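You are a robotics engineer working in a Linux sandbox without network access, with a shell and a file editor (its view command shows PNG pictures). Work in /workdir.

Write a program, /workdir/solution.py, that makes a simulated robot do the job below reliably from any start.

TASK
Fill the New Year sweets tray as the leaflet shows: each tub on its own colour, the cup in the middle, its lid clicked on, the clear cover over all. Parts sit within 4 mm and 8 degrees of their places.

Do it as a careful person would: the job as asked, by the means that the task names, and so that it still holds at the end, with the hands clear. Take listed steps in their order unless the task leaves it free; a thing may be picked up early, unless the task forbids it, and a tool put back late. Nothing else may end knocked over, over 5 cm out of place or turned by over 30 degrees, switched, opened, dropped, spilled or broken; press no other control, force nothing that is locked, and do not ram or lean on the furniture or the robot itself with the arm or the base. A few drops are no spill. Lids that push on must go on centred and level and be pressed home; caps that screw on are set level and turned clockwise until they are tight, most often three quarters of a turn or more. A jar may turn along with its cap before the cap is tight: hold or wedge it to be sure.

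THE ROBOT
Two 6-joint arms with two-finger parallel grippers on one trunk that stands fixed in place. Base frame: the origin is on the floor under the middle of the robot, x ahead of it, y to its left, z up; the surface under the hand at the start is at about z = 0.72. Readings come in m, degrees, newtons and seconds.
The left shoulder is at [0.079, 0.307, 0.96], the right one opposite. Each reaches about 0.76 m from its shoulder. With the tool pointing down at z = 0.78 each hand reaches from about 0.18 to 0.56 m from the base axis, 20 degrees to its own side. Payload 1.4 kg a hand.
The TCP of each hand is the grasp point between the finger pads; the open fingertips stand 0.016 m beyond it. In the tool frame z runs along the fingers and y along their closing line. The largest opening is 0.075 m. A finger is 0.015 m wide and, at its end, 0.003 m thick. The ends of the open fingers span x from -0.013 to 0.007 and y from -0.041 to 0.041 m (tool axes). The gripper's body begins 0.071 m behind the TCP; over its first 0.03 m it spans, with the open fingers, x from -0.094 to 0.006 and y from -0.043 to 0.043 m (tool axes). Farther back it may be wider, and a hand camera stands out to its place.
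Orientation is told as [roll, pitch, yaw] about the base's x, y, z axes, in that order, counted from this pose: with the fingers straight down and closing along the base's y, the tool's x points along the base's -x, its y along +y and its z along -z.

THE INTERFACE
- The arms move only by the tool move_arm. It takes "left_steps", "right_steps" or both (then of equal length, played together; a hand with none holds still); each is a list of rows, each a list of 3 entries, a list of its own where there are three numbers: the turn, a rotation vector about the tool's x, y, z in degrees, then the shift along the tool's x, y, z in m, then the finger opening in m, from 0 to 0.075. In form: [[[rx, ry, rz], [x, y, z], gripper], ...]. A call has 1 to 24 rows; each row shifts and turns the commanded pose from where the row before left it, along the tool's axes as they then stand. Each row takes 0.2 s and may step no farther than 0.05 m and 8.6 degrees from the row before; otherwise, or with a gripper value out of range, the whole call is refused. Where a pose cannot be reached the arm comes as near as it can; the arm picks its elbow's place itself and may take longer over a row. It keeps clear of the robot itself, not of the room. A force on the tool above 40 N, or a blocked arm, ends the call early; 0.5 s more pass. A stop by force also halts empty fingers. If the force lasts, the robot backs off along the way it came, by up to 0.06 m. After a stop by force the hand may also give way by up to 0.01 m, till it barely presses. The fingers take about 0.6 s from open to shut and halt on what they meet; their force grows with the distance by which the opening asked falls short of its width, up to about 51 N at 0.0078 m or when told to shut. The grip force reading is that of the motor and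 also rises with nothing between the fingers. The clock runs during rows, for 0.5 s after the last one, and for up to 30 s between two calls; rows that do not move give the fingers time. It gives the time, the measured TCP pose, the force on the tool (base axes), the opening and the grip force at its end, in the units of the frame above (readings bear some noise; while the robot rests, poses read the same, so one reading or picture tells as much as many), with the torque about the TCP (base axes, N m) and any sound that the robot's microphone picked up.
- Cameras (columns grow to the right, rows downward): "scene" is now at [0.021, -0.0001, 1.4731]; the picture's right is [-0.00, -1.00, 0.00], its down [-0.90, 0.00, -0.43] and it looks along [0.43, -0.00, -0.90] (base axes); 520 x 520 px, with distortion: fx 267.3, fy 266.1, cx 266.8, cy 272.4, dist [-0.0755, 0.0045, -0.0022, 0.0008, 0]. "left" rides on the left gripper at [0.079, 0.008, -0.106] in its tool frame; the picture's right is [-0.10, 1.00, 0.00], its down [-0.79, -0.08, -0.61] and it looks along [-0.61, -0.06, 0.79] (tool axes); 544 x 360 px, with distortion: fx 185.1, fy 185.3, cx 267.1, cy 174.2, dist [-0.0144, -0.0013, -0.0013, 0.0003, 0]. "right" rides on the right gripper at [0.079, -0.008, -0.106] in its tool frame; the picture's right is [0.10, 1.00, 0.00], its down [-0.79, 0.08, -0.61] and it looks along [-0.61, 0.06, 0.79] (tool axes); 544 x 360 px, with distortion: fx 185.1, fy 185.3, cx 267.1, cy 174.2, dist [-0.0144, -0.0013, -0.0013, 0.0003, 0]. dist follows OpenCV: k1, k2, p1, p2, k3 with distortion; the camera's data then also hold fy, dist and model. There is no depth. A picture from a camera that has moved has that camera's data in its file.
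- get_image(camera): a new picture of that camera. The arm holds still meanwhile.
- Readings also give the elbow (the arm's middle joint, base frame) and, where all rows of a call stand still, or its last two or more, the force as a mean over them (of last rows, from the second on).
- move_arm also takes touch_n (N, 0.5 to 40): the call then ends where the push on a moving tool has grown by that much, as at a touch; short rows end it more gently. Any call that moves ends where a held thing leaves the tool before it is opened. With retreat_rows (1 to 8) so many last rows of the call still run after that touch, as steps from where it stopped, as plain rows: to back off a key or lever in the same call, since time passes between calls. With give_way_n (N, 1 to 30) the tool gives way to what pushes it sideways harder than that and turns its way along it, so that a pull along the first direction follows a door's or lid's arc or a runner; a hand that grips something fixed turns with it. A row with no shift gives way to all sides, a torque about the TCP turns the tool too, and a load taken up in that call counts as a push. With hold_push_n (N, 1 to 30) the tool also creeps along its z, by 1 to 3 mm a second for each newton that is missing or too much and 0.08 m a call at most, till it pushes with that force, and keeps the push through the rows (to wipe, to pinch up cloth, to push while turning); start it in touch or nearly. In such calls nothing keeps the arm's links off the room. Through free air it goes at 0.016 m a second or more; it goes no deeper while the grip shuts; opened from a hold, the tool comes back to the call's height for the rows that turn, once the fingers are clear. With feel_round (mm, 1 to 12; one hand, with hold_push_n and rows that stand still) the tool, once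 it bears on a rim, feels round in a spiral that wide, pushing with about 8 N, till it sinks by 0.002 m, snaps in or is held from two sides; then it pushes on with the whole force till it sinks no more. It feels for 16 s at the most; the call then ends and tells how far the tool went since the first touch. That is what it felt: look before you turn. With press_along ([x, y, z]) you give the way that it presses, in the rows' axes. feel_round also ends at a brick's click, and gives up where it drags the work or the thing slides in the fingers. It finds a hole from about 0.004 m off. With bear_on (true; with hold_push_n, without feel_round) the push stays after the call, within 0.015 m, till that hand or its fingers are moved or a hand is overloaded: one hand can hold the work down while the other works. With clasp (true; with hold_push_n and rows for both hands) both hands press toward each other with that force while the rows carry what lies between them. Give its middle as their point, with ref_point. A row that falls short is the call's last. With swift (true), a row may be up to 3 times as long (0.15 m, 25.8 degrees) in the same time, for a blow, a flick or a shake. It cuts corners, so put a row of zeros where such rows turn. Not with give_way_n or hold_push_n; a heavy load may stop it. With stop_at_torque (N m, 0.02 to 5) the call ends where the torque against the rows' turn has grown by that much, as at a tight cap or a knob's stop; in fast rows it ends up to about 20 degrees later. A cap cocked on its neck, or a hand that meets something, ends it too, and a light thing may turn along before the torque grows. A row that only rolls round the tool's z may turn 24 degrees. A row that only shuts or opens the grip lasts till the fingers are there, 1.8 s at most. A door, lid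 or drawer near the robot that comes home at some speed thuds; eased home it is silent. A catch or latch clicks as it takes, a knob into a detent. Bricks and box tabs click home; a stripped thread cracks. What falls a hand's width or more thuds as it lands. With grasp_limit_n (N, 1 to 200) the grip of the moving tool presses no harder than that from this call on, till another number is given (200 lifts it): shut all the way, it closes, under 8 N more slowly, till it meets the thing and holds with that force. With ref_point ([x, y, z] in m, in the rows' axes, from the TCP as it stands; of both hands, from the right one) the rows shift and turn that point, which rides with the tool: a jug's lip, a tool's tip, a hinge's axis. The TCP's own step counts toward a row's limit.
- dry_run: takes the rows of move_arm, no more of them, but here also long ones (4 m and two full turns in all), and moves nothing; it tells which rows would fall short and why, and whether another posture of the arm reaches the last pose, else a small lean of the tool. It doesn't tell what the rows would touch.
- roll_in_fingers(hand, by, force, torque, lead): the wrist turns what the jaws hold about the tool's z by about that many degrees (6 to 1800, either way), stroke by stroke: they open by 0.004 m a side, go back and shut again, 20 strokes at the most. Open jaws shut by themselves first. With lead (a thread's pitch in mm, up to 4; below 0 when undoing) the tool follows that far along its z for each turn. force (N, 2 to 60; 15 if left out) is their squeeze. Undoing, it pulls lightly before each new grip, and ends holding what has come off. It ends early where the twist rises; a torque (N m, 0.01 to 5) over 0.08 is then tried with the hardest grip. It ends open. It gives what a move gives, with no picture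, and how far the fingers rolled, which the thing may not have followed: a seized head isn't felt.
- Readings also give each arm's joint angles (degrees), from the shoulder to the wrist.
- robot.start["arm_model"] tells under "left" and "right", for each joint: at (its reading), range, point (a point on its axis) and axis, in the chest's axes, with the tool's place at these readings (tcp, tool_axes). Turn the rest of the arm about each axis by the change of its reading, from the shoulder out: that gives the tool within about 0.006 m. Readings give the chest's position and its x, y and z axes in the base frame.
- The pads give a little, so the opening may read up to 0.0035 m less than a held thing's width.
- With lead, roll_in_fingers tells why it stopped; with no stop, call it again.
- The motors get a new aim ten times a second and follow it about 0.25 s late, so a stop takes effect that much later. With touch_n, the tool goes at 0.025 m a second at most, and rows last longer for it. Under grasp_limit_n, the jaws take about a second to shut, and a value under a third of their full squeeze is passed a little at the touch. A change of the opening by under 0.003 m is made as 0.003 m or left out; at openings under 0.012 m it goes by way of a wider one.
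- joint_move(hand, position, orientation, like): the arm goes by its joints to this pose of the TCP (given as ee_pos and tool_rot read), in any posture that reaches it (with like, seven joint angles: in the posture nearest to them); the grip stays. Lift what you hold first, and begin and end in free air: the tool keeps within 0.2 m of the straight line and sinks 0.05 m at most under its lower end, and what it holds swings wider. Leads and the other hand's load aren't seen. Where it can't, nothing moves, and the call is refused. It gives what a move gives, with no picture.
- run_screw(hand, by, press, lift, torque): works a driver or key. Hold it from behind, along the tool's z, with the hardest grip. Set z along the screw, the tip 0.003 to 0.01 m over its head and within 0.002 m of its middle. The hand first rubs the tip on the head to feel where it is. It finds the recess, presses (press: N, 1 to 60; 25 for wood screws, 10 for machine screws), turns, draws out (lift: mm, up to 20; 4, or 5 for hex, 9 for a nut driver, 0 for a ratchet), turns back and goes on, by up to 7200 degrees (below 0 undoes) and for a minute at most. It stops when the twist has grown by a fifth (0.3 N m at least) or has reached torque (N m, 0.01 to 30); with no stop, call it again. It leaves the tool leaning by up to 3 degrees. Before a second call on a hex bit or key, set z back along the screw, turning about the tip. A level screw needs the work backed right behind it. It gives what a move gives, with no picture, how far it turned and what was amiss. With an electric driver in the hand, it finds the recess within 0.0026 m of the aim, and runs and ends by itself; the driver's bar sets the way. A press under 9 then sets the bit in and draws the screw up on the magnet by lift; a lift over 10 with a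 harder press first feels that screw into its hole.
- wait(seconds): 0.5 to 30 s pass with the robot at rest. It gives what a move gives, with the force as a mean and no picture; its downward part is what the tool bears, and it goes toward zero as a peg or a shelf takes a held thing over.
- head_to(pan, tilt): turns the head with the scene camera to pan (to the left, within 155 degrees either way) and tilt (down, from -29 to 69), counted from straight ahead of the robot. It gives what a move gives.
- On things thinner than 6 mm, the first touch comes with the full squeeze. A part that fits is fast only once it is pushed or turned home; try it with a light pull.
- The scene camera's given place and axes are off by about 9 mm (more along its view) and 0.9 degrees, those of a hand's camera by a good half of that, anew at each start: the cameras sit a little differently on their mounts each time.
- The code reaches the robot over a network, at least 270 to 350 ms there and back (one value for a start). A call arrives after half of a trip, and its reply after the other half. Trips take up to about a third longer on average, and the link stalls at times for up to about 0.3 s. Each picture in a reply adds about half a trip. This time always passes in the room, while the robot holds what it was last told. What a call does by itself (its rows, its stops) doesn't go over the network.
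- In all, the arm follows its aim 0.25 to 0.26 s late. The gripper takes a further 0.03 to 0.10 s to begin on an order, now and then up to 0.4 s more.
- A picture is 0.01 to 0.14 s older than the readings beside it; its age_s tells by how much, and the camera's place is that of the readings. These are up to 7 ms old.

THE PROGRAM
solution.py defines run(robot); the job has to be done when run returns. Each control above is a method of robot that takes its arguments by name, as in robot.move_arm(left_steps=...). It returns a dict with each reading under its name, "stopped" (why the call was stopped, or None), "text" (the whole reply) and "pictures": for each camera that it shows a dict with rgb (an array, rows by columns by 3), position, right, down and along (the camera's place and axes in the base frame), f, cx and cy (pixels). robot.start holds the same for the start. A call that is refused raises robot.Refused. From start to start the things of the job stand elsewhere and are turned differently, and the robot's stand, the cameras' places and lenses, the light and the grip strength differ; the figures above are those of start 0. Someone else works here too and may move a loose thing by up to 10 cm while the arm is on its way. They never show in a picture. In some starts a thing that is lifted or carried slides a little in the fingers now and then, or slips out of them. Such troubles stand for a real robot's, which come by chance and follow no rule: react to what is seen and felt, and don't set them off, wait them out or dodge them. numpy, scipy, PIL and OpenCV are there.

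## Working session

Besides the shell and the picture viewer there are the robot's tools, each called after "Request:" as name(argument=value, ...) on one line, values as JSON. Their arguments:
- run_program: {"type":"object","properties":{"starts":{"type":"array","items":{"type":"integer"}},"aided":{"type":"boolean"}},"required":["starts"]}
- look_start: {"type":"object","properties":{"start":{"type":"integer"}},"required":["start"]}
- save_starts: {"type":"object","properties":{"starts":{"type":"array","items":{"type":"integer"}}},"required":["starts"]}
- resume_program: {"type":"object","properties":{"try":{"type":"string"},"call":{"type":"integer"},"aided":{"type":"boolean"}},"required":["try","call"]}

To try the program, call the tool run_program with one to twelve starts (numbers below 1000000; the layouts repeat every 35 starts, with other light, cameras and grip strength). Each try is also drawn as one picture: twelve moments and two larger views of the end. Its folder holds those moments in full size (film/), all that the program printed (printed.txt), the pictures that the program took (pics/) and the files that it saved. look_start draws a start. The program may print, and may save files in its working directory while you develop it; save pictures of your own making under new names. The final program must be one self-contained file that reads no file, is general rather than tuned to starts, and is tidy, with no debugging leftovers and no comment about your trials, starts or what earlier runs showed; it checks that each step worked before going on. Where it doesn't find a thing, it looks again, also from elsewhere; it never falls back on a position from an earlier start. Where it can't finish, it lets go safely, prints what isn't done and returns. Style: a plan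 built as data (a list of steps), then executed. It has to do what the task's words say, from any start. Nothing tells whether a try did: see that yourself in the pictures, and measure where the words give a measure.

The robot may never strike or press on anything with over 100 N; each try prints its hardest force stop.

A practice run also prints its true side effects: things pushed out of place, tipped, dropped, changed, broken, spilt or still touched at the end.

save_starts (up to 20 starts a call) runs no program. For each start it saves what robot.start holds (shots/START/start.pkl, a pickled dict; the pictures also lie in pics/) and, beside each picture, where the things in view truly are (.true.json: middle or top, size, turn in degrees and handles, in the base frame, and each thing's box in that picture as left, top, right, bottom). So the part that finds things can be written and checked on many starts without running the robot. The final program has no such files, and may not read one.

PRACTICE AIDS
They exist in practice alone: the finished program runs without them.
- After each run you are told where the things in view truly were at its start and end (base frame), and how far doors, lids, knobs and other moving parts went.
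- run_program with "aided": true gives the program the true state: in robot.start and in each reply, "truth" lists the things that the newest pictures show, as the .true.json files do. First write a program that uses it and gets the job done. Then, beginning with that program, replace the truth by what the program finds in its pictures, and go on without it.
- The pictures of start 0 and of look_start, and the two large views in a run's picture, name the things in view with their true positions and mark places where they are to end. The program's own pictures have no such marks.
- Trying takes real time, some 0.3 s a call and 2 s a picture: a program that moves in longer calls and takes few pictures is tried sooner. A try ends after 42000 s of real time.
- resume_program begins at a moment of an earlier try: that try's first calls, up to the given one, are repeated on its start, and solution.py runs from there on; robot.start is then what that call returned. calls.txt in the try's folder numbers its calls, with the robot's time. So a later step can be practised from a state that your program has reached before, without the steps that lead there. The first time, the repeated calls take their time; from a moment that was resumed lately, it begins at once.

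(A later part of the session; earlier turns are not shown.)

```bash
cd /workdir && cat src/b_vision.py src/c_kinematics.py
```

```text
# ---------------------------------------------------------------- seeing

CELL = 0.004
CELL_X, CELL_Y = span(0.16, 0.88, CELL), span(-0.68, 0.68, CELL)
CELLS = lattice(CELL_X, CELL_Y, [TABLE]).reshape(len(CELL_X), len(CELL_Y), 3)


class View:
    """A picture, the pose of its camera, and the channels in which edges are sought."""

    def __init__(self, picture):
        self.picture = picture
        self.pose = shift(*picture["position"])
        axes = np.array([picture["right"], picture["down"], picture["along"]]).T
        self.pose[:3, :3] = Rotation.from_matrix(axes).as_matrix()
        self.rgb = cv2.GaussianBlur(picture["rgb"].astype(np.float32), (0, 0), 0.6)
        level = cv2.GaussianBlur(self.rgb.max(-1), (0, 0), 10) + 25
        red, green, blue = np.moveaxis(self.rgb, -1, 0) / level
        self.channels = {"white": 1.2 * np.minimum(green, blue), "green": 1.5 * green, "dark": -green,
                         "red": 1.5 * (red - green), "gold": 2 * (green - blue)}
        self.blockers = []

    @property
    def eye(self):
        return self.pose[:3, 3]

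    def pixels(self, points):
        local = (points - self.eye) @ self.pose[:3, :3]
        depth = np.maximum(local[..., 2], 1e-3)
        x, y = np.clip(local[..., 0] / depth, -2, 2), np.clip(local[..., 1] / depth, -2, 2)
        lens = self.picture
        k1, k2, p1, p2, k3 = lens["dist"]
        rr = x * x + y * y
        radial = 1 + rr * (k1 + rr * (k2 + rr * k3))
        u = x * radial + 2 * p1 * x * y + p2 * (rr + 2 * x * x)
        v = y * radial + 2 * p2 * x * y + p1 * (rr + 2 * y * y)
        return np.stack([lens["f"] * u + lens["cx"], lens["fy"] * v + lens["cy"]], -1)

    def shows(self, points, blockers=()):
        """Which points lie in the picture with nothing in front of them."""
        pixels = self.pixels(points)
        inside = ((pixels > 4) & (pixels < np.array(self.rgb.shape[1::-1]) - 5)).all(-1)
        return inside & unhidden(self.eye, points, [*self.blockers, *blockers])

    def raw_tints(self, points):
        pixels = self.pixels(points)
        red, green, blue = (np.log(sample(self.rgb[..., k], pixels) + 12) for k in range(3))
        return np.stack([red - green, blue - green, (red + green + blue) / 3], -1)

    @cached_property
    def mat_tint(self):
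        """The commonest grey on the table in front of the robot."""
        points = CELLS[(np.abs(CELLS - [0.4, 0, TABLE]) < [0.18, 0.4, 1]).all(-1)][::5]
        tints = self.raw_tints(points[self.shows(points)])
        tints = tints[(np.abs(tints[:, :2]) < 0.3).all(1) & (tints[:, 2] > 4.2)]
        if len(tints) < 20:
            raise Trouble("the mat is not in view")
        alike = norm((tints[:, None] - tints[::10]) / [0.03, 0.03, 0.15], axis=-1) < 1
        return tints[alike[:, alike.sum(0).argmax()]].mean(0)

    def tints(self, points):
        return self.raw_tints(points) - self.mat_tint

    @cached_property
    def bare(self):
        """The cells of the table that show the bare mat."""
        tints = cv2.GaussianBlur(self.tints(CELLS), (0, 0), 1)
        grey = (norm(tints[..., :2], axis=-1) < 0.09) & (tints[..., 2] > -0.55) & (tints[..., 2] < 0.3)
        patches, _ = ndimage.label(ndimage.binary_opening(grey & self.shows(CELLS), iterations=1))
        large = np.bincount(patches.ravel())[patches] * CELL ** 2 > 0.004
        return (patches > 0) & large

    def traced(self, edge, poses):
        """An edge's points in the base frame, their pixels and the outward normals there."""
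        points = carried(poses, edge.points)
        axes = np.swapaxes(poses[..., :3, :3], -1, -2)
        pixels = self.pixels(points)
        normal = unit(self.pixels(points + 1e-4 * edge.along @ axes) - pixels)[..., ::-1] * [1, -1]
        side = ((self.pixels(points + 1e-4 * edge.outward @ axes) - pixels) * normal).sum(-1)
        return points, pixels, normal * np.sign(side)[..., None]

    def contrast(self, edge, pixels, normal, points, slack=0.0):
        """How strongly the picture shows that kind of edge at these pixels."""
        channel = self.channels[edge.channel]
        if not edge.ridge:
            reach = normal * (1.0 + slack)
            return sample(channel, pixels - reach) - sample(channel, pixels + reach)
        width = edge.ridge * self.picture["f"] / norm(points - self.eye, axis=-1)
        reach = normal * (np.maximum(0.8 * width, 1.8) + slack)[..., None]
        sides = sample(channel, pixels - reach), sample(channel, pixels + reach)
        return 1.5 * (sample(channel, pixels) - 0.3 * np.maximum(*sides) - 0.35 * (sides[0] + sides[1]))


def sample(image, pixels):
    return ndimage.map_coordinates(image, [pixels[..., 1], pixels[..., 0]], order=1, mode="nearest")


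def scores(view, shape, poses, blockers=(), slack=0.0):
    """For each pose, how well the picture shows the shape's edges there: about 0 to 1."""
    results = []
    for batch in np.array_split(poses, len(poses) // 1000 + 1):
        total, count, most = 0.0, 0.0, 0
        for edge in shape.edges(carried(inverse(batch), view.eye[None])[:, 0]):
            points, pixels, normal = view.traced(edge, batch)
            seen = view.shows(points, blockers)
            total = total + (np.tanh(view.contrast(edge, pixels, normal, points, slack) / 0.2) * seen).sum(-1)
            count, most = count + seen.sum(-1), most + seen.shape[-1]
        results.append(total / np.maximum(count, 0.3 * most))
    return np.concatenate(results)


def search(view, shape, pose, reach, step, yaws=(0,), heights=(0,), blockers=()):
    """The best of the poses within reach of this one, turned by those yaws and raised by those heights."""
    dx, dy, dz, yaw = lattice(span(-reach, reach, step), span(-reach, reach, step), heights, yaws).T
    poses = shift(dx, dy, dz) @ pose @ turn("z", yaw)
    slack = 0.4 * step * view.picture["f"] / norm(pose[:3, 3] - view.eye)
    return poses[np.argmax(scores(view, shape, poses, blockers, slack))]


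def edge_hits(view, shape, pose, reach, blockers):
    """Per visible model point: its place on the thing, and the nearest edge's pixel, normal and weight."""
    offsets = span(-reach, reach, 0.25)
    hits = []
    for edge in shape.edges(carried(inverse(pose), view.eye[None])[0]):
        points, pixels, normal = view.traced(edge, pose)
        track = pixels[:, None] + offsets[:, None] * normal[:, None]
        response = view.contrast(edge, track, normal[:, None], points[:, None])
        peak = np.zeros(response.shape, bool)
        peak[:, 1:-1] = (response[:, 1:-1] >= response[:, :-2]) & (response[:, 1:-1] > response[:, 2:])
        merit = np.where(peak, np.clip(response, 0, 0.6), 0) * np.exp(-0.5 * (offsets / (0.7 * reach)) ** 2)
        rows, best = np.arange(len(points)), merit.argmax(1)
        weight = np.where(peak[rows, best], np.clip((response[rows, best] - 0.04) / 0.1, 0, 1), 0)
        seen = view.shows(points, blockers)
        hits.append([edge.points[seen], track[rows, best][seen], normal[seen], weight[seen]])
    return [np.concatenate(column) for column in zip(*hits)]


def fit(view, shape, pose, spread, blockers=(), reaches=(5, 3, 2, 2)):
    """Move the shape onto its edges; spread says how far each of the six freedoms may stray.

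    Returns the pose and the share of the visible edges that agree with it.
    """
    spread, change, first = np.array(spread), np.zeros(6), pose
    for reach in reaches:
        points, targets, normal, weight = edge_hits(view, shape, pose, reach, blockers)
        if weight.sum() < 8:
            return pose, 0.0

        def misses(trial):
            return ((view.pixels(carried(nudged(first, trial * spread), points)) - targets) * normal).sum(-1)

        for _ in range(4):
            miss = misses(change)
            slope = np.stack([(misses(change + 1e-3 * axis) - miss) / 1e-3 for axis in np.eye(6)], 1)
            trust = weight / (1 + (miss / (0.3 * reach)) ** 2) / 0.8 ** 2
            change = change - np.linalg.solve(slope.T * trust @ slope + np.eye(6), slope.T @ (trust * miss) + change)
        pose = nudged(first, change * spread)
    return pose, float(((np.abs(misses(change)) < 1.0) * weight).sum() / max(len(weight), 25))


def tint_errors(name, tints):
    """How far tints lie from the thing's own; 1 is the limit. Gold and lacquer shine, so they vary more."""
    shape, own = THINGS[name]
    limits = {TUB: (0.12, 0.14, 0.4), CUP: (0.4, 0.2, 0.6), TRAY: (0.6, 0.3, 1.2)}.get(shape, (0.3, 0.55, 1.8))
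    return norm((tints - own) / limits, axis=-1)


def discover(view, name, blockers=(), shunned=()):
    """Seek a thing on the whole table. Returns its likeliest pose, or None."""
    shape = SHAPES[name]
    cells = CELLS[ndimage.distance_transform_edt(~view.bare) * CELL < shape.radius + 0.035]
    cells = cells[view.shows(cells + shape.face.mean(0))]
    for place in shunned:
        cells = cells[norm(cells[:, :2] - place[:2], axis=1) > 0.03]
    face = shape.face if shape.is_round else disc(0.012, shape.height)
    ring = circle("", shape.radius + 0.012, shape.height / 2, 12).points
    inside, around = ((tint_errors(name, view.tints(cells[:, None] + points)) < 1.2).mean(1) for points in (face, ring))
    best = np.argsort(around - inside)[:350]
    cells = cells[best[inside[best] > 0.55]]
    if not len(cells):
        return None
    yaws = {TUB: span(0, 350, 10), TRAY: span(-30, 25, 5)}.get(shape, [0.0])
    poses = shift(*cells.T)[:, None] @ turn("z", yaws)
    slack = 0.4 * CELL * view.picture["f"] / norm(cells - view.eye, axis=1).mean()
    merits = scores(view, shape, poses.reshape(-1, 4, 4), blockers, slack).reshape(len(cells), -1)
    found = []
    while len(found) < 6 and merits.max() > 0:
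        cell, yaw = np.unravel_index(merits.argmax(), merits.shape)
        merits[norm(cells - cells[cell], axis=1) < 0.012] = 0
        pose, agreement = fit(view, shape, poses[cell, yaw], [0.006, 0.006, 0.001, 0.3, 0.3, 8], blockers,
                              reaches=(2 + 2 * slack, 2, 2))
        tints = view.tints(carried(pose, shape.face))
        error = max(tint_errors(name, np.median(tints, 0)) - 0.6, 0) + (shape is LID) * 2 * tints[:, 2].std()
        found.append(((agreement + scores(view, shape, pose[None], blockers)[0]) / 2 - 0.5 * error, pose))
    LAST[name] = sorted([(round(m, 2), np.round(p[:2, 3], 2).tolist()) for m, p in found])[::-1]
    merit, pose = max(found, key=lambda entry: entry[0], default=(0, None))
    return pose if merit > 0.3 else None

LAST = {}


# ---------------------------------------------------------------- the robot's build

SIDE = {"left": 1, "right": -1}
DOWN = turn("y", 180)
TIP = shift(0.001, 0, 0.016)
UPPER_ARM, FOREARM, ELBOW_OFFSET, WRIST_LINK = 0.264, 0.2523, 13.77, 0.074
WRIST_TO_TCP = shift(0.045, 0, 0.166)
FULL_OPENING = 0.075


def shoulder(hand):
    return np.array([0.06, 0.3 * SIDE[hand], 0.96])


def tool_pose(hand, joints):
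    """Forward kinematics; joints are swing, shoulder, elbow, wrist pitch, wrist cant and roll."""
    swing, lift, bend, pitch, cant, roll = np.moveaxis(joints, -1, 0)
    return (shift(*shoulder(hand)) @ turn("z", swing) @ shift(0.02) @ turn("y", lift) @ shift(z=UPPER_ARM)
            @ turn("y", bend - ELBOW_OFFSET) @ shift(z=FOREARM) @ turn("y", pitch + ELBOW_OFFSET)
            @ shift(z=WRIST_LINK) @ turn("x", cant) @ turn("z", roll) @ WRIST_TO_TCP)


def joint_angles(hand, pose):
    """Inverse kinematics, and the distance that upper arm and forearm have to span."""
    wrist = (pose @ inverse(WRIST_TO_TCP))[..., :3, 3] - shoulder(hand)
    swing = np.degrees(np.arctan2(wrist[..., 1], wrist[..., 0]))
    local = turn("z", -swing) @ pose
    pitch = np.arctan2(local[..., 0, 2], local[..., 2, 2]) % (2 * np.pi)
    out = np.hypot(wrist[..., 0], wrist[..., 1]) - 0.02 - WRIST_LINK * np.sin(pitch)
    up = wrist[..., 2] - WRIST_LINK * np.cos(pitch)
    stretch = np.hypot(out, up)
    bend = np.arccos(np.clip((stretch ** 2 - UPPER_ARM ** 2 - FOREARM ** 2) / (2 * UPPER_ARM * FOREARM), -1, 1))
    lift = np.arctan2(out, up) - np.arctan2(FOREARM * np.sin(bend), UPPER_ARM + FOREARM * np.cos(bend))
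    local = turn("y", -np.degrees(pitch)) @ local
    cant = np.arctan2(-local[..., 1, 2], local[..., 2, 2])
    roll = np.arctan2(-local[..., 0, 1], local[..., 0, 0])
    joints = np.degrees(np.stack([np.radians(swing), lift, bend, pitch - lift - bend, cant, roll], -1))
    return joints + [0, 0, ELBOW_OFFSET, -ELBOW_OFFSET, 0, 0], stretch
```

```bash
cd /workdir && cat dev.py t7.py t3.py t4.py
```

```text
import glob, json, pickle
for f in sorted(glob.glob('/workdir/src/*.py')): exec(compile(open(f).read(),f,'exec'))
from PIL import Image
NAMES={'pumpkin seed tub':'green tub','coconut ribbon tub':'pink tub','candied kumquat tub':'orange tub','lotus seed tub':'white tub','candied tamarind tub':'brown tub','candied ginger tub':'yellow tub','melon seed cup':'cup','gold cup lid':'lid','clear tray cover':'cover','lacquer sweets tray':'tray'}
def shape_of(n): return {'cup':CUP,'lid':LID,'cover':COVER,'tray':TRAY}.get(n,TUB)
def true_poses(things):
    return {NAMES[t['name']]:standing(t['centre'][0],t['centre'][1],t['centre'][2]-shape_of(NAMES[t['name']]).height/2,t['yaw']+(90 if 'lacq' in t['name'] else 0)) for t in things if t['name'] in NAMES}
def overlay(view,items,k=3,blockers=(),crop=None):
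    im=cv2.resize(view.picture['rgb'],None,fx=k,fy=k,interpolation=cv2.INTER_CUBIC); al=[]
    for shape,pose in items:
        for e in shape.edges(carried(inverse(pose),view.eye[None])[0]):
            P=carried(pose,e.points); s=view.shows(P,blockers)
            for u,ok in zip(view.pixels(P),s):
                if np.abs(u).max()<2000: cv2.circle(im,tuple(int(a) for a in np.round((u+.5)*k-.5)),1,(0,255,255) if ok else (255,0,255),-1); al.append(u)
    if crop:
        c=(np.clip(np.min(al,0),0,None)+np.clip(np.max(al,0),None,im.shape[1::-1]))/2*k; im=np.array(Image.fromarray(im).crop((int(c[0])-crop,int(c[1])-crop,int(c[0])+crop,int(c[1])+crop)))
    return im
def sheet(ims,cols,out='/workdir/v/a.png'):
    h=max(i.shape[0] for i in ims);w=max(i.shape[1] for i in ims); W=np.zeros((h*((len(ims)+cols-1)//cols),w*cols,3),np.uint8)
    for k,i in enumerate(ims): W[k//cols*h:k//cols*h+i.shape[0],k%cols*w:k%cols*w+i.shape[1]]=i
    Image.fromarray(W).save(out)
np.set_printoptions(suppress=True,linewidth=200)
from dev import *
import time,sys
from multiprocessing import Pool
def one(s):
    d=pickle.load(open(f'shots/{s}/start.pkl','rb')); v=View(d['pictures']['scene']); T=true_poses(json.load(open(f'shots/{s}/pics/000_scene.true.json'))['things'])
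    F={n:discover(v,n) for n in THINGS}; o=[]; ims=[]; st=[]
    ok=[n for n in T if F[n] is not None and norm(F[n][:2,3]-T[n][:2,3])<0.05]; off=np.median([F[n][:2,3]-T[n][:2,3] for n in ok],0)
    for n in T:
        p=shift(*off)@T[n]; P=np.vstack([carried(p,SHAPES[n].corners*[.9,.9,1]),carried(p,SHAPES[n].face)])
        t=v.tints(P); hid=((t[:,2]<-0.55)&(norm(t[:,:2],axis=1)<0.2)).mean()>0.08
        good=n in ok and norm(F[n][:2,3]-p[:2,3])<.013 and (n not in TUBS or abs(wrapped(yaw_of(F[n])-yaw_of(p)))<8)
        if hid: continue
        L=LAST.get(n,[]); other=[m for m,q in L if norm(np.array(q)-p[:2,3])>0.03]
        if good: st.append((n,L[0][0],max(other+[0])))
        else: o.append(f'{n} {L[:2]}'); ims.append(overlay(v,[(SHAPES[n],p)],4,crop=90))
    return o,ims,st
R=Pool(2).map(one,range(35)); st={}
for s,(o,i,t) in enumerate(R):
    if o: print(s,'; '.join(o).replace('np.float64',''))
    for n,a,b in t: st.setdefault(n,[]).append([a,b,a-b])
for n,a in st.items(): print(n,len(a),np.round(np.percentile(a,[0,50,100],axis=0).T,2).tolist())
sheet([i for r in R for i in r[1]],10)
from dev import *
L=pickle.load(open('runs/005_start1/log.pkl','rb')); cams=pickle.load(open('cams1.pkl','rb'))
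TR=standing(.46,.08,TABLE)
def reading(r,h):
    a=r[h+'_tool_rot']; return shift(*r[h+'_ee_pos'])@turn('z',a[2])@turn('y',a[1])@turn('x',a[0])@DOWN
MT={}
for h in SIDE:
    I=[i for i in cams if L[i]['cam']==h]
    RP=np.array([View(L[i]['pic']).pose for i in I]); M=np.array([inverse(reading(L[i]['reading'],h))@p for i,p in zip(I,RP)])
    M0=nudged(M[0],np.mean([difference(m,M[0]) for m in M],0)); print(h,np.round(M0,4))
    Q=joint_angles(h,RP@inverse(M0))[0]; seen=np.array([inverse(cams[i])@TR for i in I])
    def cam(x,Q):
        a=np.radians(Q); f2=np.sin(a[:,1]); f4=np.sin(a[:,1]+a[:,2]-np.radians(13.77)); f5=np.sin(a[:,1]+a[:,2]+a[:,3])
        dq=np.tile(x[:6],(len(Q),1)); dq[:,1]+=x[12]*(f2+0.6*f4+0.25*f5); dq[:,2]+=x[13]*(f4+0.4*f5); dq[:,3]+=x[14]*f5
        return tool_pose(h,Q+dq)@nudged(M0,x[6:12])
    for sag in (1e-3,.5):
      S=np.r_[[1.5]*6,[.005]*3,[.6]*3,[sag]*3,.01,.01,1.5]
      def res(z,k):
        x=z*S; t=nudged(TR,np.r_[x[15:17],0,0,0,x[17]]); return np.array([difference(c@s,t) for c,s in zip(cam(x,Q[k]),seen[k])])
      def solve(k): return least_squares(lambda z:np.r_[(res(z,k)/([.0006]*3+[.25]*3)).ravel(),z],np.zeros(18)).x
      al=np.arange(len(I)); z=solve(al); print(' all',np.round(z*S*np.r_[[1]*6,[1e3]*3,[1]*6,1e3,1e3,1],2),np.round(res(z,al).std(0)*[1e3,1e3,1e3,1,1,1],2))
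      if sag>.1: MT[h]=(M0,nudged(M0,(z*S)[6:12]))
      rng=np.random.default_rng(0); E=[];MM=[]
      for t in range(8):
        k=rng.choice(len(I),6,replace=False); z2=solve(k); E.append(res(z2,al)); MM.append(((z2-z)*S)[6:9]*1e3)
      print('   6 views rms',np.round(np.sqrt((np.vstack(E)**2).mean(0))*[1e3,1e3,1e3,1,1,1],2),'mount err',np.round(np.sqrt((np.array(MM)**2).mean(0)),1))
pickle.dump(MT,open('mt1.pkl','wb'))
from dev import *
L=pickle.load(open('runs/005_start1/log.pkl','rb')); MT=pickle.load(open('mt1.pkl','rb'))
def chain(x):
    x=x*1e-3
    # outer edge from the root to the tip, then the inner edge back up
    return np.array([[x[0],x[1],-.05],[x[0],x[2],-.03],[x[0],x[3],-.015],[x[0],x[4],0],[x[0],x[5],x[6]],[x[0]-.002,x[7],x[6]+.001],[x[8],x[7],x[6]],[x[9],x[7],-.002],[x[10],x[7],-.025]])
def fingers(x,op):
    E=[]; K0=chain(x)
    for s in (-1,1):
        K=(K0+[0,op/2,0])*[1,s,1]
        for j,(a,b) in enumerate(zip(K,K[1:])):
            n=2 if j==4 else 5; o=[0,s,0.] if j<4 else [0,0,1.] if j==4 else [0,-s,0.]
            E.append(Edge('dark',between(a,b,n,0.3 if j==4 else .1),np.tile(o,(n,1)),0,np.tile(unit(b-a),(n,1))))
    return Shape(None,[],[joined(E)],[])
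x=np.array([7,24,16,10,6,3.5,15,0.5,-11,-24,-40.]); x0=x.copy()
D=[]
for h in SIDE:
    e=[e for e in L if e['cam']==h and e['tag']=='tray']; pic=dict(e[0]['pic'],rgb=np.max([a['pic']['rgb'] for a in e[::3]],0)); v=View(pic); v.pose=MT[h][1]; D.append((v,0.075,6))
for e in L:
    if e['tag']!='open' or e['reading'][e['cam']+'_opening']<0.025: continue
    v=View(e['pic']); v.pose=MT[e['cam']][1]; D.append((v,e['reading'][e['cam']+'_opening'],1))
print([d[1] for d in D])
for reach in (5,3,2,2):
    H=[edge_hits(v,fingers(x,o),np.eye(4),reach,()) for v,o,w in D]
    f=lambda x:np.concatenate([((v.pixels(fingers(x,o).lines[0].points)-h[1])*h[2]).sum(1)*h[3]*w**.5 for (v,o,w),h in zip(D,H)]+[(x-x0)*0.3])
    r=least_squares(f,x,loss='cauchy',f_scale=1); x=r.x; print(np.round(x,1),np.median(abs(r.fun[r.fun!=0])))
print(np.round(chain(x)*1e3,1).tolist())
F=fingers(x,0.075); R={'left':[],'right':[]}; ims=[overlay(v,[(F,np.eye(4))],4,crop=480)[230:-230] for v,o,w in D[:2]]
for v,o,w in D[:2]: p,q=fit(v,F,np.eye(4),[.005]*3+[.3]*3); print(np.round(difference(p,np.eye(4))*[1e3,1e3,1e3,1,1,1],2),q)
def reading(r,h):
    a=r[h+'_tool_rot']; return shift(*r[h+'_ee_pos'])@turn('z',a[2])@turn('y',a[1])@turn('x',a[0])@DOWN
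for s in range(35):
    d=pickle.load(open(f'shots/{s}/start.pkl','rb'))
    for h in R:
        v=View(d['pictures'][h]); v.pose=inverse(reading(d,h))@v.pose
        G=[shift(*a) for a in product(span(-.009,.009,.0015),span(-.009,.009,.0015),span(-.009,.009,.003))]; p=G[np.argmax(scores(v,F,np.array(G),slack=.7))]
        p,q=fit(v,F,p,[.005]*3+[.6]*3,prior=np.eye(4)); R[h].append(np.r_[difference(p,np.eye(4))*[1e3,1e3,1e3,1,1,1],q])
        if s==2: ims.append(overlay(v,[(F,p)],4,crop=480)[230:-230])
for h in R: print(h,np.round(np.mean(R[h],0),2),np.round(np.std(R[h],0),2),np.round(np.min(R[h],0),1),np.round(np.max(R[h],0),1),np.round(R[h][1],2),sep='\n')
sheet(ims,2)
```

```bash
cd /workdir && cat explib.py exp007.py | head -200; OMP_NUM_THREADS=1 timeout 550 python t7.py
```

```text
import numpy as np, os, sys, pickle
sys.path.insert(0,'/workdir')
from kin import *
def pose(r,h):
    return np.array(r[h+'_ee_pos']), Rot.from_euler('xyz',r[h+'_tool_rot'],degrees=True).as_matrix()@R0
class Arm:
    def __init__(s,robot,h):
        s.robot=robot;s.h=h;s.r=robot.start;s.p,s.R=pose(s.r,h);s.g=s.r[h+'_opening'];s.g=min(s.g,0.075)
    def go(s,p,R=None,g=None,step=0.03,ang=7,hold=0,**kw):
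        p=np.array(p,float);R=s.R if R is None else R
        if g is not None: s.g=g
        rv=Rot.from_matrix(s.R.T@R).as_rotvec()
        n=int(max(1,np.ceil(np.linalg.norm(p-s.p)/step),np.ceil(np.degrees(np.linalg.norm(rv))/ang)))
        out=[];Q=s.R
        for i in range(n):
            out.append([np.degrees(rv/n).tolist(),(Q.T@(p-s.p)/n).tolist(),s.g]);Q=Q@Rot.from_rotvec(rv/n).as_matrix()
        out+=[[[0,0,0],[0,0,0],s.g]]*hold
        s.p,s.R=p,R
        for i in range(0,len(out),24):
            s.r=s.robot.move_arm(**{s.h+'_steps':out[i:i+24]},**kw)
            if s.r['stopped']:
                print('STOP',s.r['stopped']); s.p,s.R=pose(s.r,s.h); break
        return s.r
    def say(s,tag=''):
        h=s.h;r=s.r
        print(tag,'cmd',np.round(s.p,4),'at',r[h+'_ee_pos'],r[h+'_tool_rot'],'F',r[h+'_contact_force'],'g',r[h+'_opening'],r[h+'_grip_force'],{k:v for k,v in r.items() if 'sound' in k or 'heard' in k})
LOG=[]
def snap(robot,cam,arm=None,tag=''):
    r=robot.get_image(camera=cam)
    LOG.append(dict(cam=cam,pic=r['pictures'][cam],truth=r.get('truth'),tag=tag,reading={k:v for k,v in arm.r.items() if k not in('pictures','truth','text')} if arm else None,cmd=(arm.p,arm.R) if arm else None))
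    return r
def save(): pickle.dump(LOG,open('log.pkl','wb'))
def tr(r,name):
    for t in r['truth']:
        if name in t['name']: return t
OFFS={1:{'right':[-0.39,0.19,0.33,0.46,0.19,0.82],'left':[-0.48,0.88,-0.79,1.76,0.95,0.59]}}
def shift(h,p,R,q,off):
    a,A,_,_=fk(h,q); b,B,_,_=fk(h,np.array(q)+off); return p+b-a,B@A.T@R
class Arm2(Arm):
    off=np.zeros(6)
    def true(s):
        q=np.array(s.r[s.h+'_joint angles'])[[0,1,3,4,5,6]]; return shift(s.h,*pose(s.r,s.h),q,s.off)
    def to(s,p,R,settle=0,**kw):
        p=np.array(p,float)
        for i in range(settle+1):
            s.p,s.R=pose(s.r,s.h)
            a,A=shift(s.h,p,R,ik(s.h,p,R)[0],-s.off)
            s.go(a,A,**kw)
            t,T=s.true(); e=np.linalg.norm(t-p)
            x=[v for k,v in s.r.items() if 'reach' in k]
            if (settle and (i==settle or e<0.0006)) or x: print('   err',np.round((t-p)*1e3,1),np.round(np.degrees(Rot.from_matrix(T@R.T).as_rotvec()),1),x)
            if e<0.0006 or s.r['stopped']: break
        return s.r
    def grip(s,g,n=None,hold=3):
        s.g=g; kw={} if n is None else dict(grasp_limit_n=n)
        s.r=s.robot.move_arm(**{s.h+'_steps':[[[0,0,0],[0,0,0],g]]*hold},**kw); s.say('grip')
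def show(r,name):
    t=tr(r,name); print('   TRUE',name,t and (t['centre'],t['yaw'],t['tilt']))
import sys; sys.path.insert(0,'/workdir')
from explib import *
def run(robot):
    L,A=Arm2(robot,'left'),Arm2(robot,'right')
    for X in (L,A): X.off=np.array(OFFS[1][X.h])
    L.go([0.20,0.36,0.95],toolR(0))
    up=lambda z:np.array([0,0,z])
    R=toolR(121-90,15); P=np.array([0.26,-0.193,0.755])
    A.to(P+up(.07),R); A.to(P+up(.02),R,settle=1); A.to(P,R,settle=2)
    A.grip(0,12); A.to(P+up(.07),R); show(snap(robot,'right',A,'held'),'kumq')
    R=toolR(0,15); Q=np.array([0.46,0.08-0.0603,0.76]); print(ik('right',Q+up(.05),R))
    A.to(Q+up(.05),R)
    for d in ([0,0],[0.002,0],[0,0.0025],[0,-0.0025],[0.0035,0],[0,0]):
        print('== offset',d)
        A.to(Q+up(.02)+np.r_[d,0],R,settle=3); r=snap(robot,'right',A,'held'); show(r,'kumq')
        A.to(Q+up(-.008)+np.r_[d,0],R,touch_n=4,step=0.005); A.say('touch'); print(A.true()[0],[ (k,v) for k,v in A.r.items() if 'left' not in k and 'right' not in k and k not in('text','truth','pictures') and 'chest' not in k]); r=snap(robot,'right',A,'held'); show(r,'kumq');show(r,'lacq')
        Q[:2]=np.array(tr(r,'lacq')['centre'][:2])+[0,-0.0603]
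    A.grip(0.066); A.to(Q+up(.06),R); r=snap(robot,'right',A,'rel'); show(r,'kumq');show(r,'lacq')
    # crosswise grasps
    for name,f in (('tama',8),('ging',15)):
        A.grip(0.075)
        t=tr(r,name); a=np.radians(t['yaw']); P=np.array(t['centre'][:2]+[0.755])-0.012*np.array([np.cos(a),np.sin(a),0])
        R=toolR((t['yaw']+90)%180-90,20)
        A.to(P+up(.07),R); A.to(P+up(.02),R,settle=1); A.to(P,R,settle=2); snap(robot,'right',A,'cross')
        A.grip(0,f,hold=6); show(snap(robot,'right',A,'cross'),name)
        A.to(P+up(.02),R); A.say(); show(snap(robot,'right',A,'cross'),name)
        A.to(P+up(.02),Rz(30)@R); A.say(); show(snap(robot,'right',A,'cross'),name)
        A.to(P+up(.02),R);A.to(P,R); A.grip(0.075); A.to(P+up(.07),R); r=snap(robot,'right',A,'cross'); show(r,name)
    A.to([0.35,-0.2,0.85],toolR(0)); A.go([0.20,-0.42,0.95],toolR(0))
    # cup, lid, cover with the left hand
    A=L; r=snap(robot,'scene'); T=np.array(tr(r,'lacq')['centre'][:2]+[0])
    R=toolR(-30,10); P=np.array(tr(r,'melon')['centre'][:2]+[0.772])
    A.to(P+up(.07),R); snap(robot,'left',A,'cup'); A.to(P+up(.02),R,settle=1); A.to(P,R,settle=2); A.grip(0,12); A.to(P+up(.06),R); show(snap(robot,'left',A,'cup'),'melon')
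    Q=T+up(0.777); A.to(Q+up(.06),R); A.to(Q+up(.02),R,settle=3); show(snap(robot,'left',A,'cup'),'melon')
    A.to(Q+up(-.008),R,touch_n=4,step=0.005); A.say('touch'); print(A.true()[0]); A.grip(0.066); A.to(Q+up(.06),R); A.grip(0.075); r=snap(robot,'left',A,'cup'); show(r,'melon');show(r,'lacq')
    R=toolR(-15,20); P=np.array(tr(r,'gold cup')['centre'][:2]+[0.7385])
    A.to(P+up(.09),R); snap(robot,'left',A,'lid'); A.to(P+up(.02),R,settle=1); A.to(P,R,settle=2); snap(robot,'left',A,'lid'); A.grip(0,12); A.to(P+up(.08),R); show(snap(robot,'left',A,'lid'),'gold cup')
    Q=np.array(tr(r,'melon')['centre'][:2]+[0.7385+0.051]); A.to(Q+up(.03),R); A.to(Q+up(.005),R,settle=3); show(snap(robot,'left',A,'lid'),'gold cup')
    A.to(Q+up(-.02),R,touch_n=4,step=0.005); A.say('touch'); print(A.true()[0]); show(snap(robot,'left',A,'lid'),'gold cup'); A.grip(0.07); A.to(Q+up(.03),R); r=snap(robot,'left',A,'lid'); show(r,'gold cup')
    A.grip(0,200); Q=np.array(tr(r,'melon')['centre'][:2]+[0.78])-R@[0,0,0.016]
    A.to(Q+up(.01),R,settle=2)
    for f in (5,10,20,30):
        A.to(Q+up(-.04),R,touch_n=f,step=0.005); A.say('press'); print(A.true()[0],A.r['stopped'],[l for l in A.r['text'].split('\n') if l.split(':')[0].split('_')[0] not in('left','right','t','chest position','chest axes','head pan, tilt')]); r=snap(robot,'left',A,'press'); print(tr(r,'gold cup'))
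        A.to(Q+up(.01),R,settle=1)
    A.to(Q+up(.06),R); A.grip(0.05); snap(robot,'left',A,'lidon'); r=snap(robot,'scene')
    R=toolR(-30,10); P=np.array(tr(r,'clear')['centre'][:2]+[0.797])
    A.to(P+up(.06),R); snap(robot,'left',A,'cover'); A.to(P+up(.02),R,settle=1); A.to(P,R,settle=2); snap(robot,'left',A,'cover'); A.grip(0,25); A.to(P+up(.07),R); A.say(); show(snap(robot,'left',A,'cover'),'clear')
    Q=np.array(tr(r,'lacq')['centre'][:2]+[0.802]); A.to(Q+up(.065),R); show(snap(robot,'left',A,'cover'),'clear'); A.to(Q+up(.022),R,settle=3); show(snap(robot,'left',A,'cover'),'clear')
    A.to(Q+up(-.008),R,touch_n=4,step=0.005); A.say('touch'); print(A.true()[0]); A.grip(0.05); A.to(Q+up(.06),R); r=snap(robot,'left',A,'cover'); print(tr(r,'clear'));show(r,'lacq')
    save()
0 white tub [((0.58), [0.45, -0.32]), ((0.43), [0.82, 0.58])]
1 white tub [((0.3), [0.53, 0.45]), ((0.27), [0.54, 0.45])]
3 brown tub [((0.43), [0.58, -0.1]), ((0.4), [0.55, -0.08])]; white tub [((0.39), [0.51, 0.44]), ((0.25), [0.47, -0.66])]
5 brown tub [((0.36), [0.62, -0.24]), ((0.32), [0.6, -0.23])]
6 white tub [((0.56), [0.45, -0.19]), ((0.49), [0.48, -0.19])]
7 orange tub [((0.57), [0.41, -0.59]), ((0.53), [0.4, -0.27])]; green tub [((0.54), [0.57, -0.27]), ((0.38), [0.57, -0.28])]
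8 orange tub [((0.55), [0.52, -0.65]), ((0.43), [0.46, -0.37])]; white tub [((0.36), [0.3, 0.67]), ((0.35), [0.53, 0.64])]
9 orange tub [((0.62), [0.45, -0.67]), ((0.52), [0.34, -0.39])]; brown tub [((0.42), [0.62, -0.24]), ((0.37), [0.62, -0.22])]; white tub [((0.45), [0.64, -0.02]), ((0.39), [0.62, -0.01])]
11 green tub [((0.44), [0.54, -0.13]), ((0.38), [0.53, -0.12])]
12 orange tub [((0.51), [0.43, -0.48]), ((0.42), [0.72, -0.37])]; brown tub [((0.5), [0.75, -0.36]), ((0.43), [0.57, -0.02])]
15 brown tub [((0.21), [0.59, -0.07]), ((0.04), [0.65, -0.07])]; white tub [((0.47), [0.69, 0.19]), ((0.41), [0.63, -0.32])]
16 brown tub [((0.32), [0.66, -0.03]), ((0.31), [0.79, -0.34])]; white tub [((0.4), [0.68, -0.42]), ((0.37), [0.68, 0.39])]
17 orange tub [((0.5), [0.4, -0.44]), ((0.48), [0.31, -0.15])]
18 orange tub [((0.6), [0.46, -0.54]), ((0.6), [0.44, -0.27])]
19 brown tub [((0.41), [0.71, -0.41]), ((0.33), [0.58, -0.08])]; white tub [((0.38), [0.44, -0.24]), ((0.31), [0.61, -0.63])]
20 orange tub [((0.52), [0.47, -0.51]), ((0.18), [0.43, -0.55])]; white tub [((0.44), [0.52, -0.23]), ((0.35), [0.57, -0.25])]
22 pink tub [((0.56), [0.34, -0.08]), ((0.5), [0.35, -0.08])]; green tub [((0.5), [0.33, -0.24]), ((0.45), [0.34, -0.24])]; brown tub [((0.33), [0.6, -0.09]), ((0.13), [0.64, -0.1])]
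23 white tub [((0.46), [0.51, -0.4]), ((0.34), [0.87, 0.53])]
25 white tub [((0.43), [0.59, -0.07]), ((0.43), [0.43, -0.34])]
26 white tub [((0.35), [0.6, -0.37]), ((0.28), [0.41, 0.28])]
29 brown tub [((0.4), [0.62, -0.16]), ((0.4), [0.6, -0.17])]
30 white tub [((0.48), [0.3, -0.11]), ((0.45), [0.65, 0.09])]
34 green tub [((0.52), [0.47, -0.26]), ((0.49), [0.45, -0.25])]; brown tub [((0.43), [0.6, -0.25]), ((0.41), [0.57, -0.23])]; white tub [((0.44), [0.83, 0.55]), ((0.42), [0.86, 0.55])]
tray 26 [[0.63, 0.85, 0.94], [0.0, 0.0, 0.0], [0.63, 0.85, 0.94]]
orange tub 28 [[0.5, 0.72, 0.82], [0.0, 0.5, 0.6], [0.0, 0.2, 0.57]]
pink tub 33 [[0.54, 0.77, 0.87], [0.0, 0.06, 0.27], [0.41, 0.67, 0.87]]
green tub 31 [[0.51, 0.71, 0.92], [0.0, 0.0, 0.11], [0.51, 0.71, 0.92]]
brown tub 22 [[0.41, 0.66, 0.78], [0.0, 0.14, 0.34], [0.17, 0.48, 0.78]]
cup 34 [[0.44, 0.74, 0.95], [0.14, 0.2, 0.3], [0.26, 0.53, 0.8]]
cover 9 [[0.5, 0.75, 0.88], [0.11, 0.15, 0.19], [0.36, 0.59, 0.73]]
lid 15 [[0.49, 0.96, 0.98], [0.07, 0.21, 0.63], [0.18, 0.6, 0.9]]
yellow tub 16 [[0.47, 0.65, 0.81], [0.0, 0.04, 0.26], [0.28, 0.63, 0.8]]
white tub 11 [[0.61, 0.73, 0.84], [0.33, 0.4, 0.53], [0.08, 0.35, 0.5]]
```

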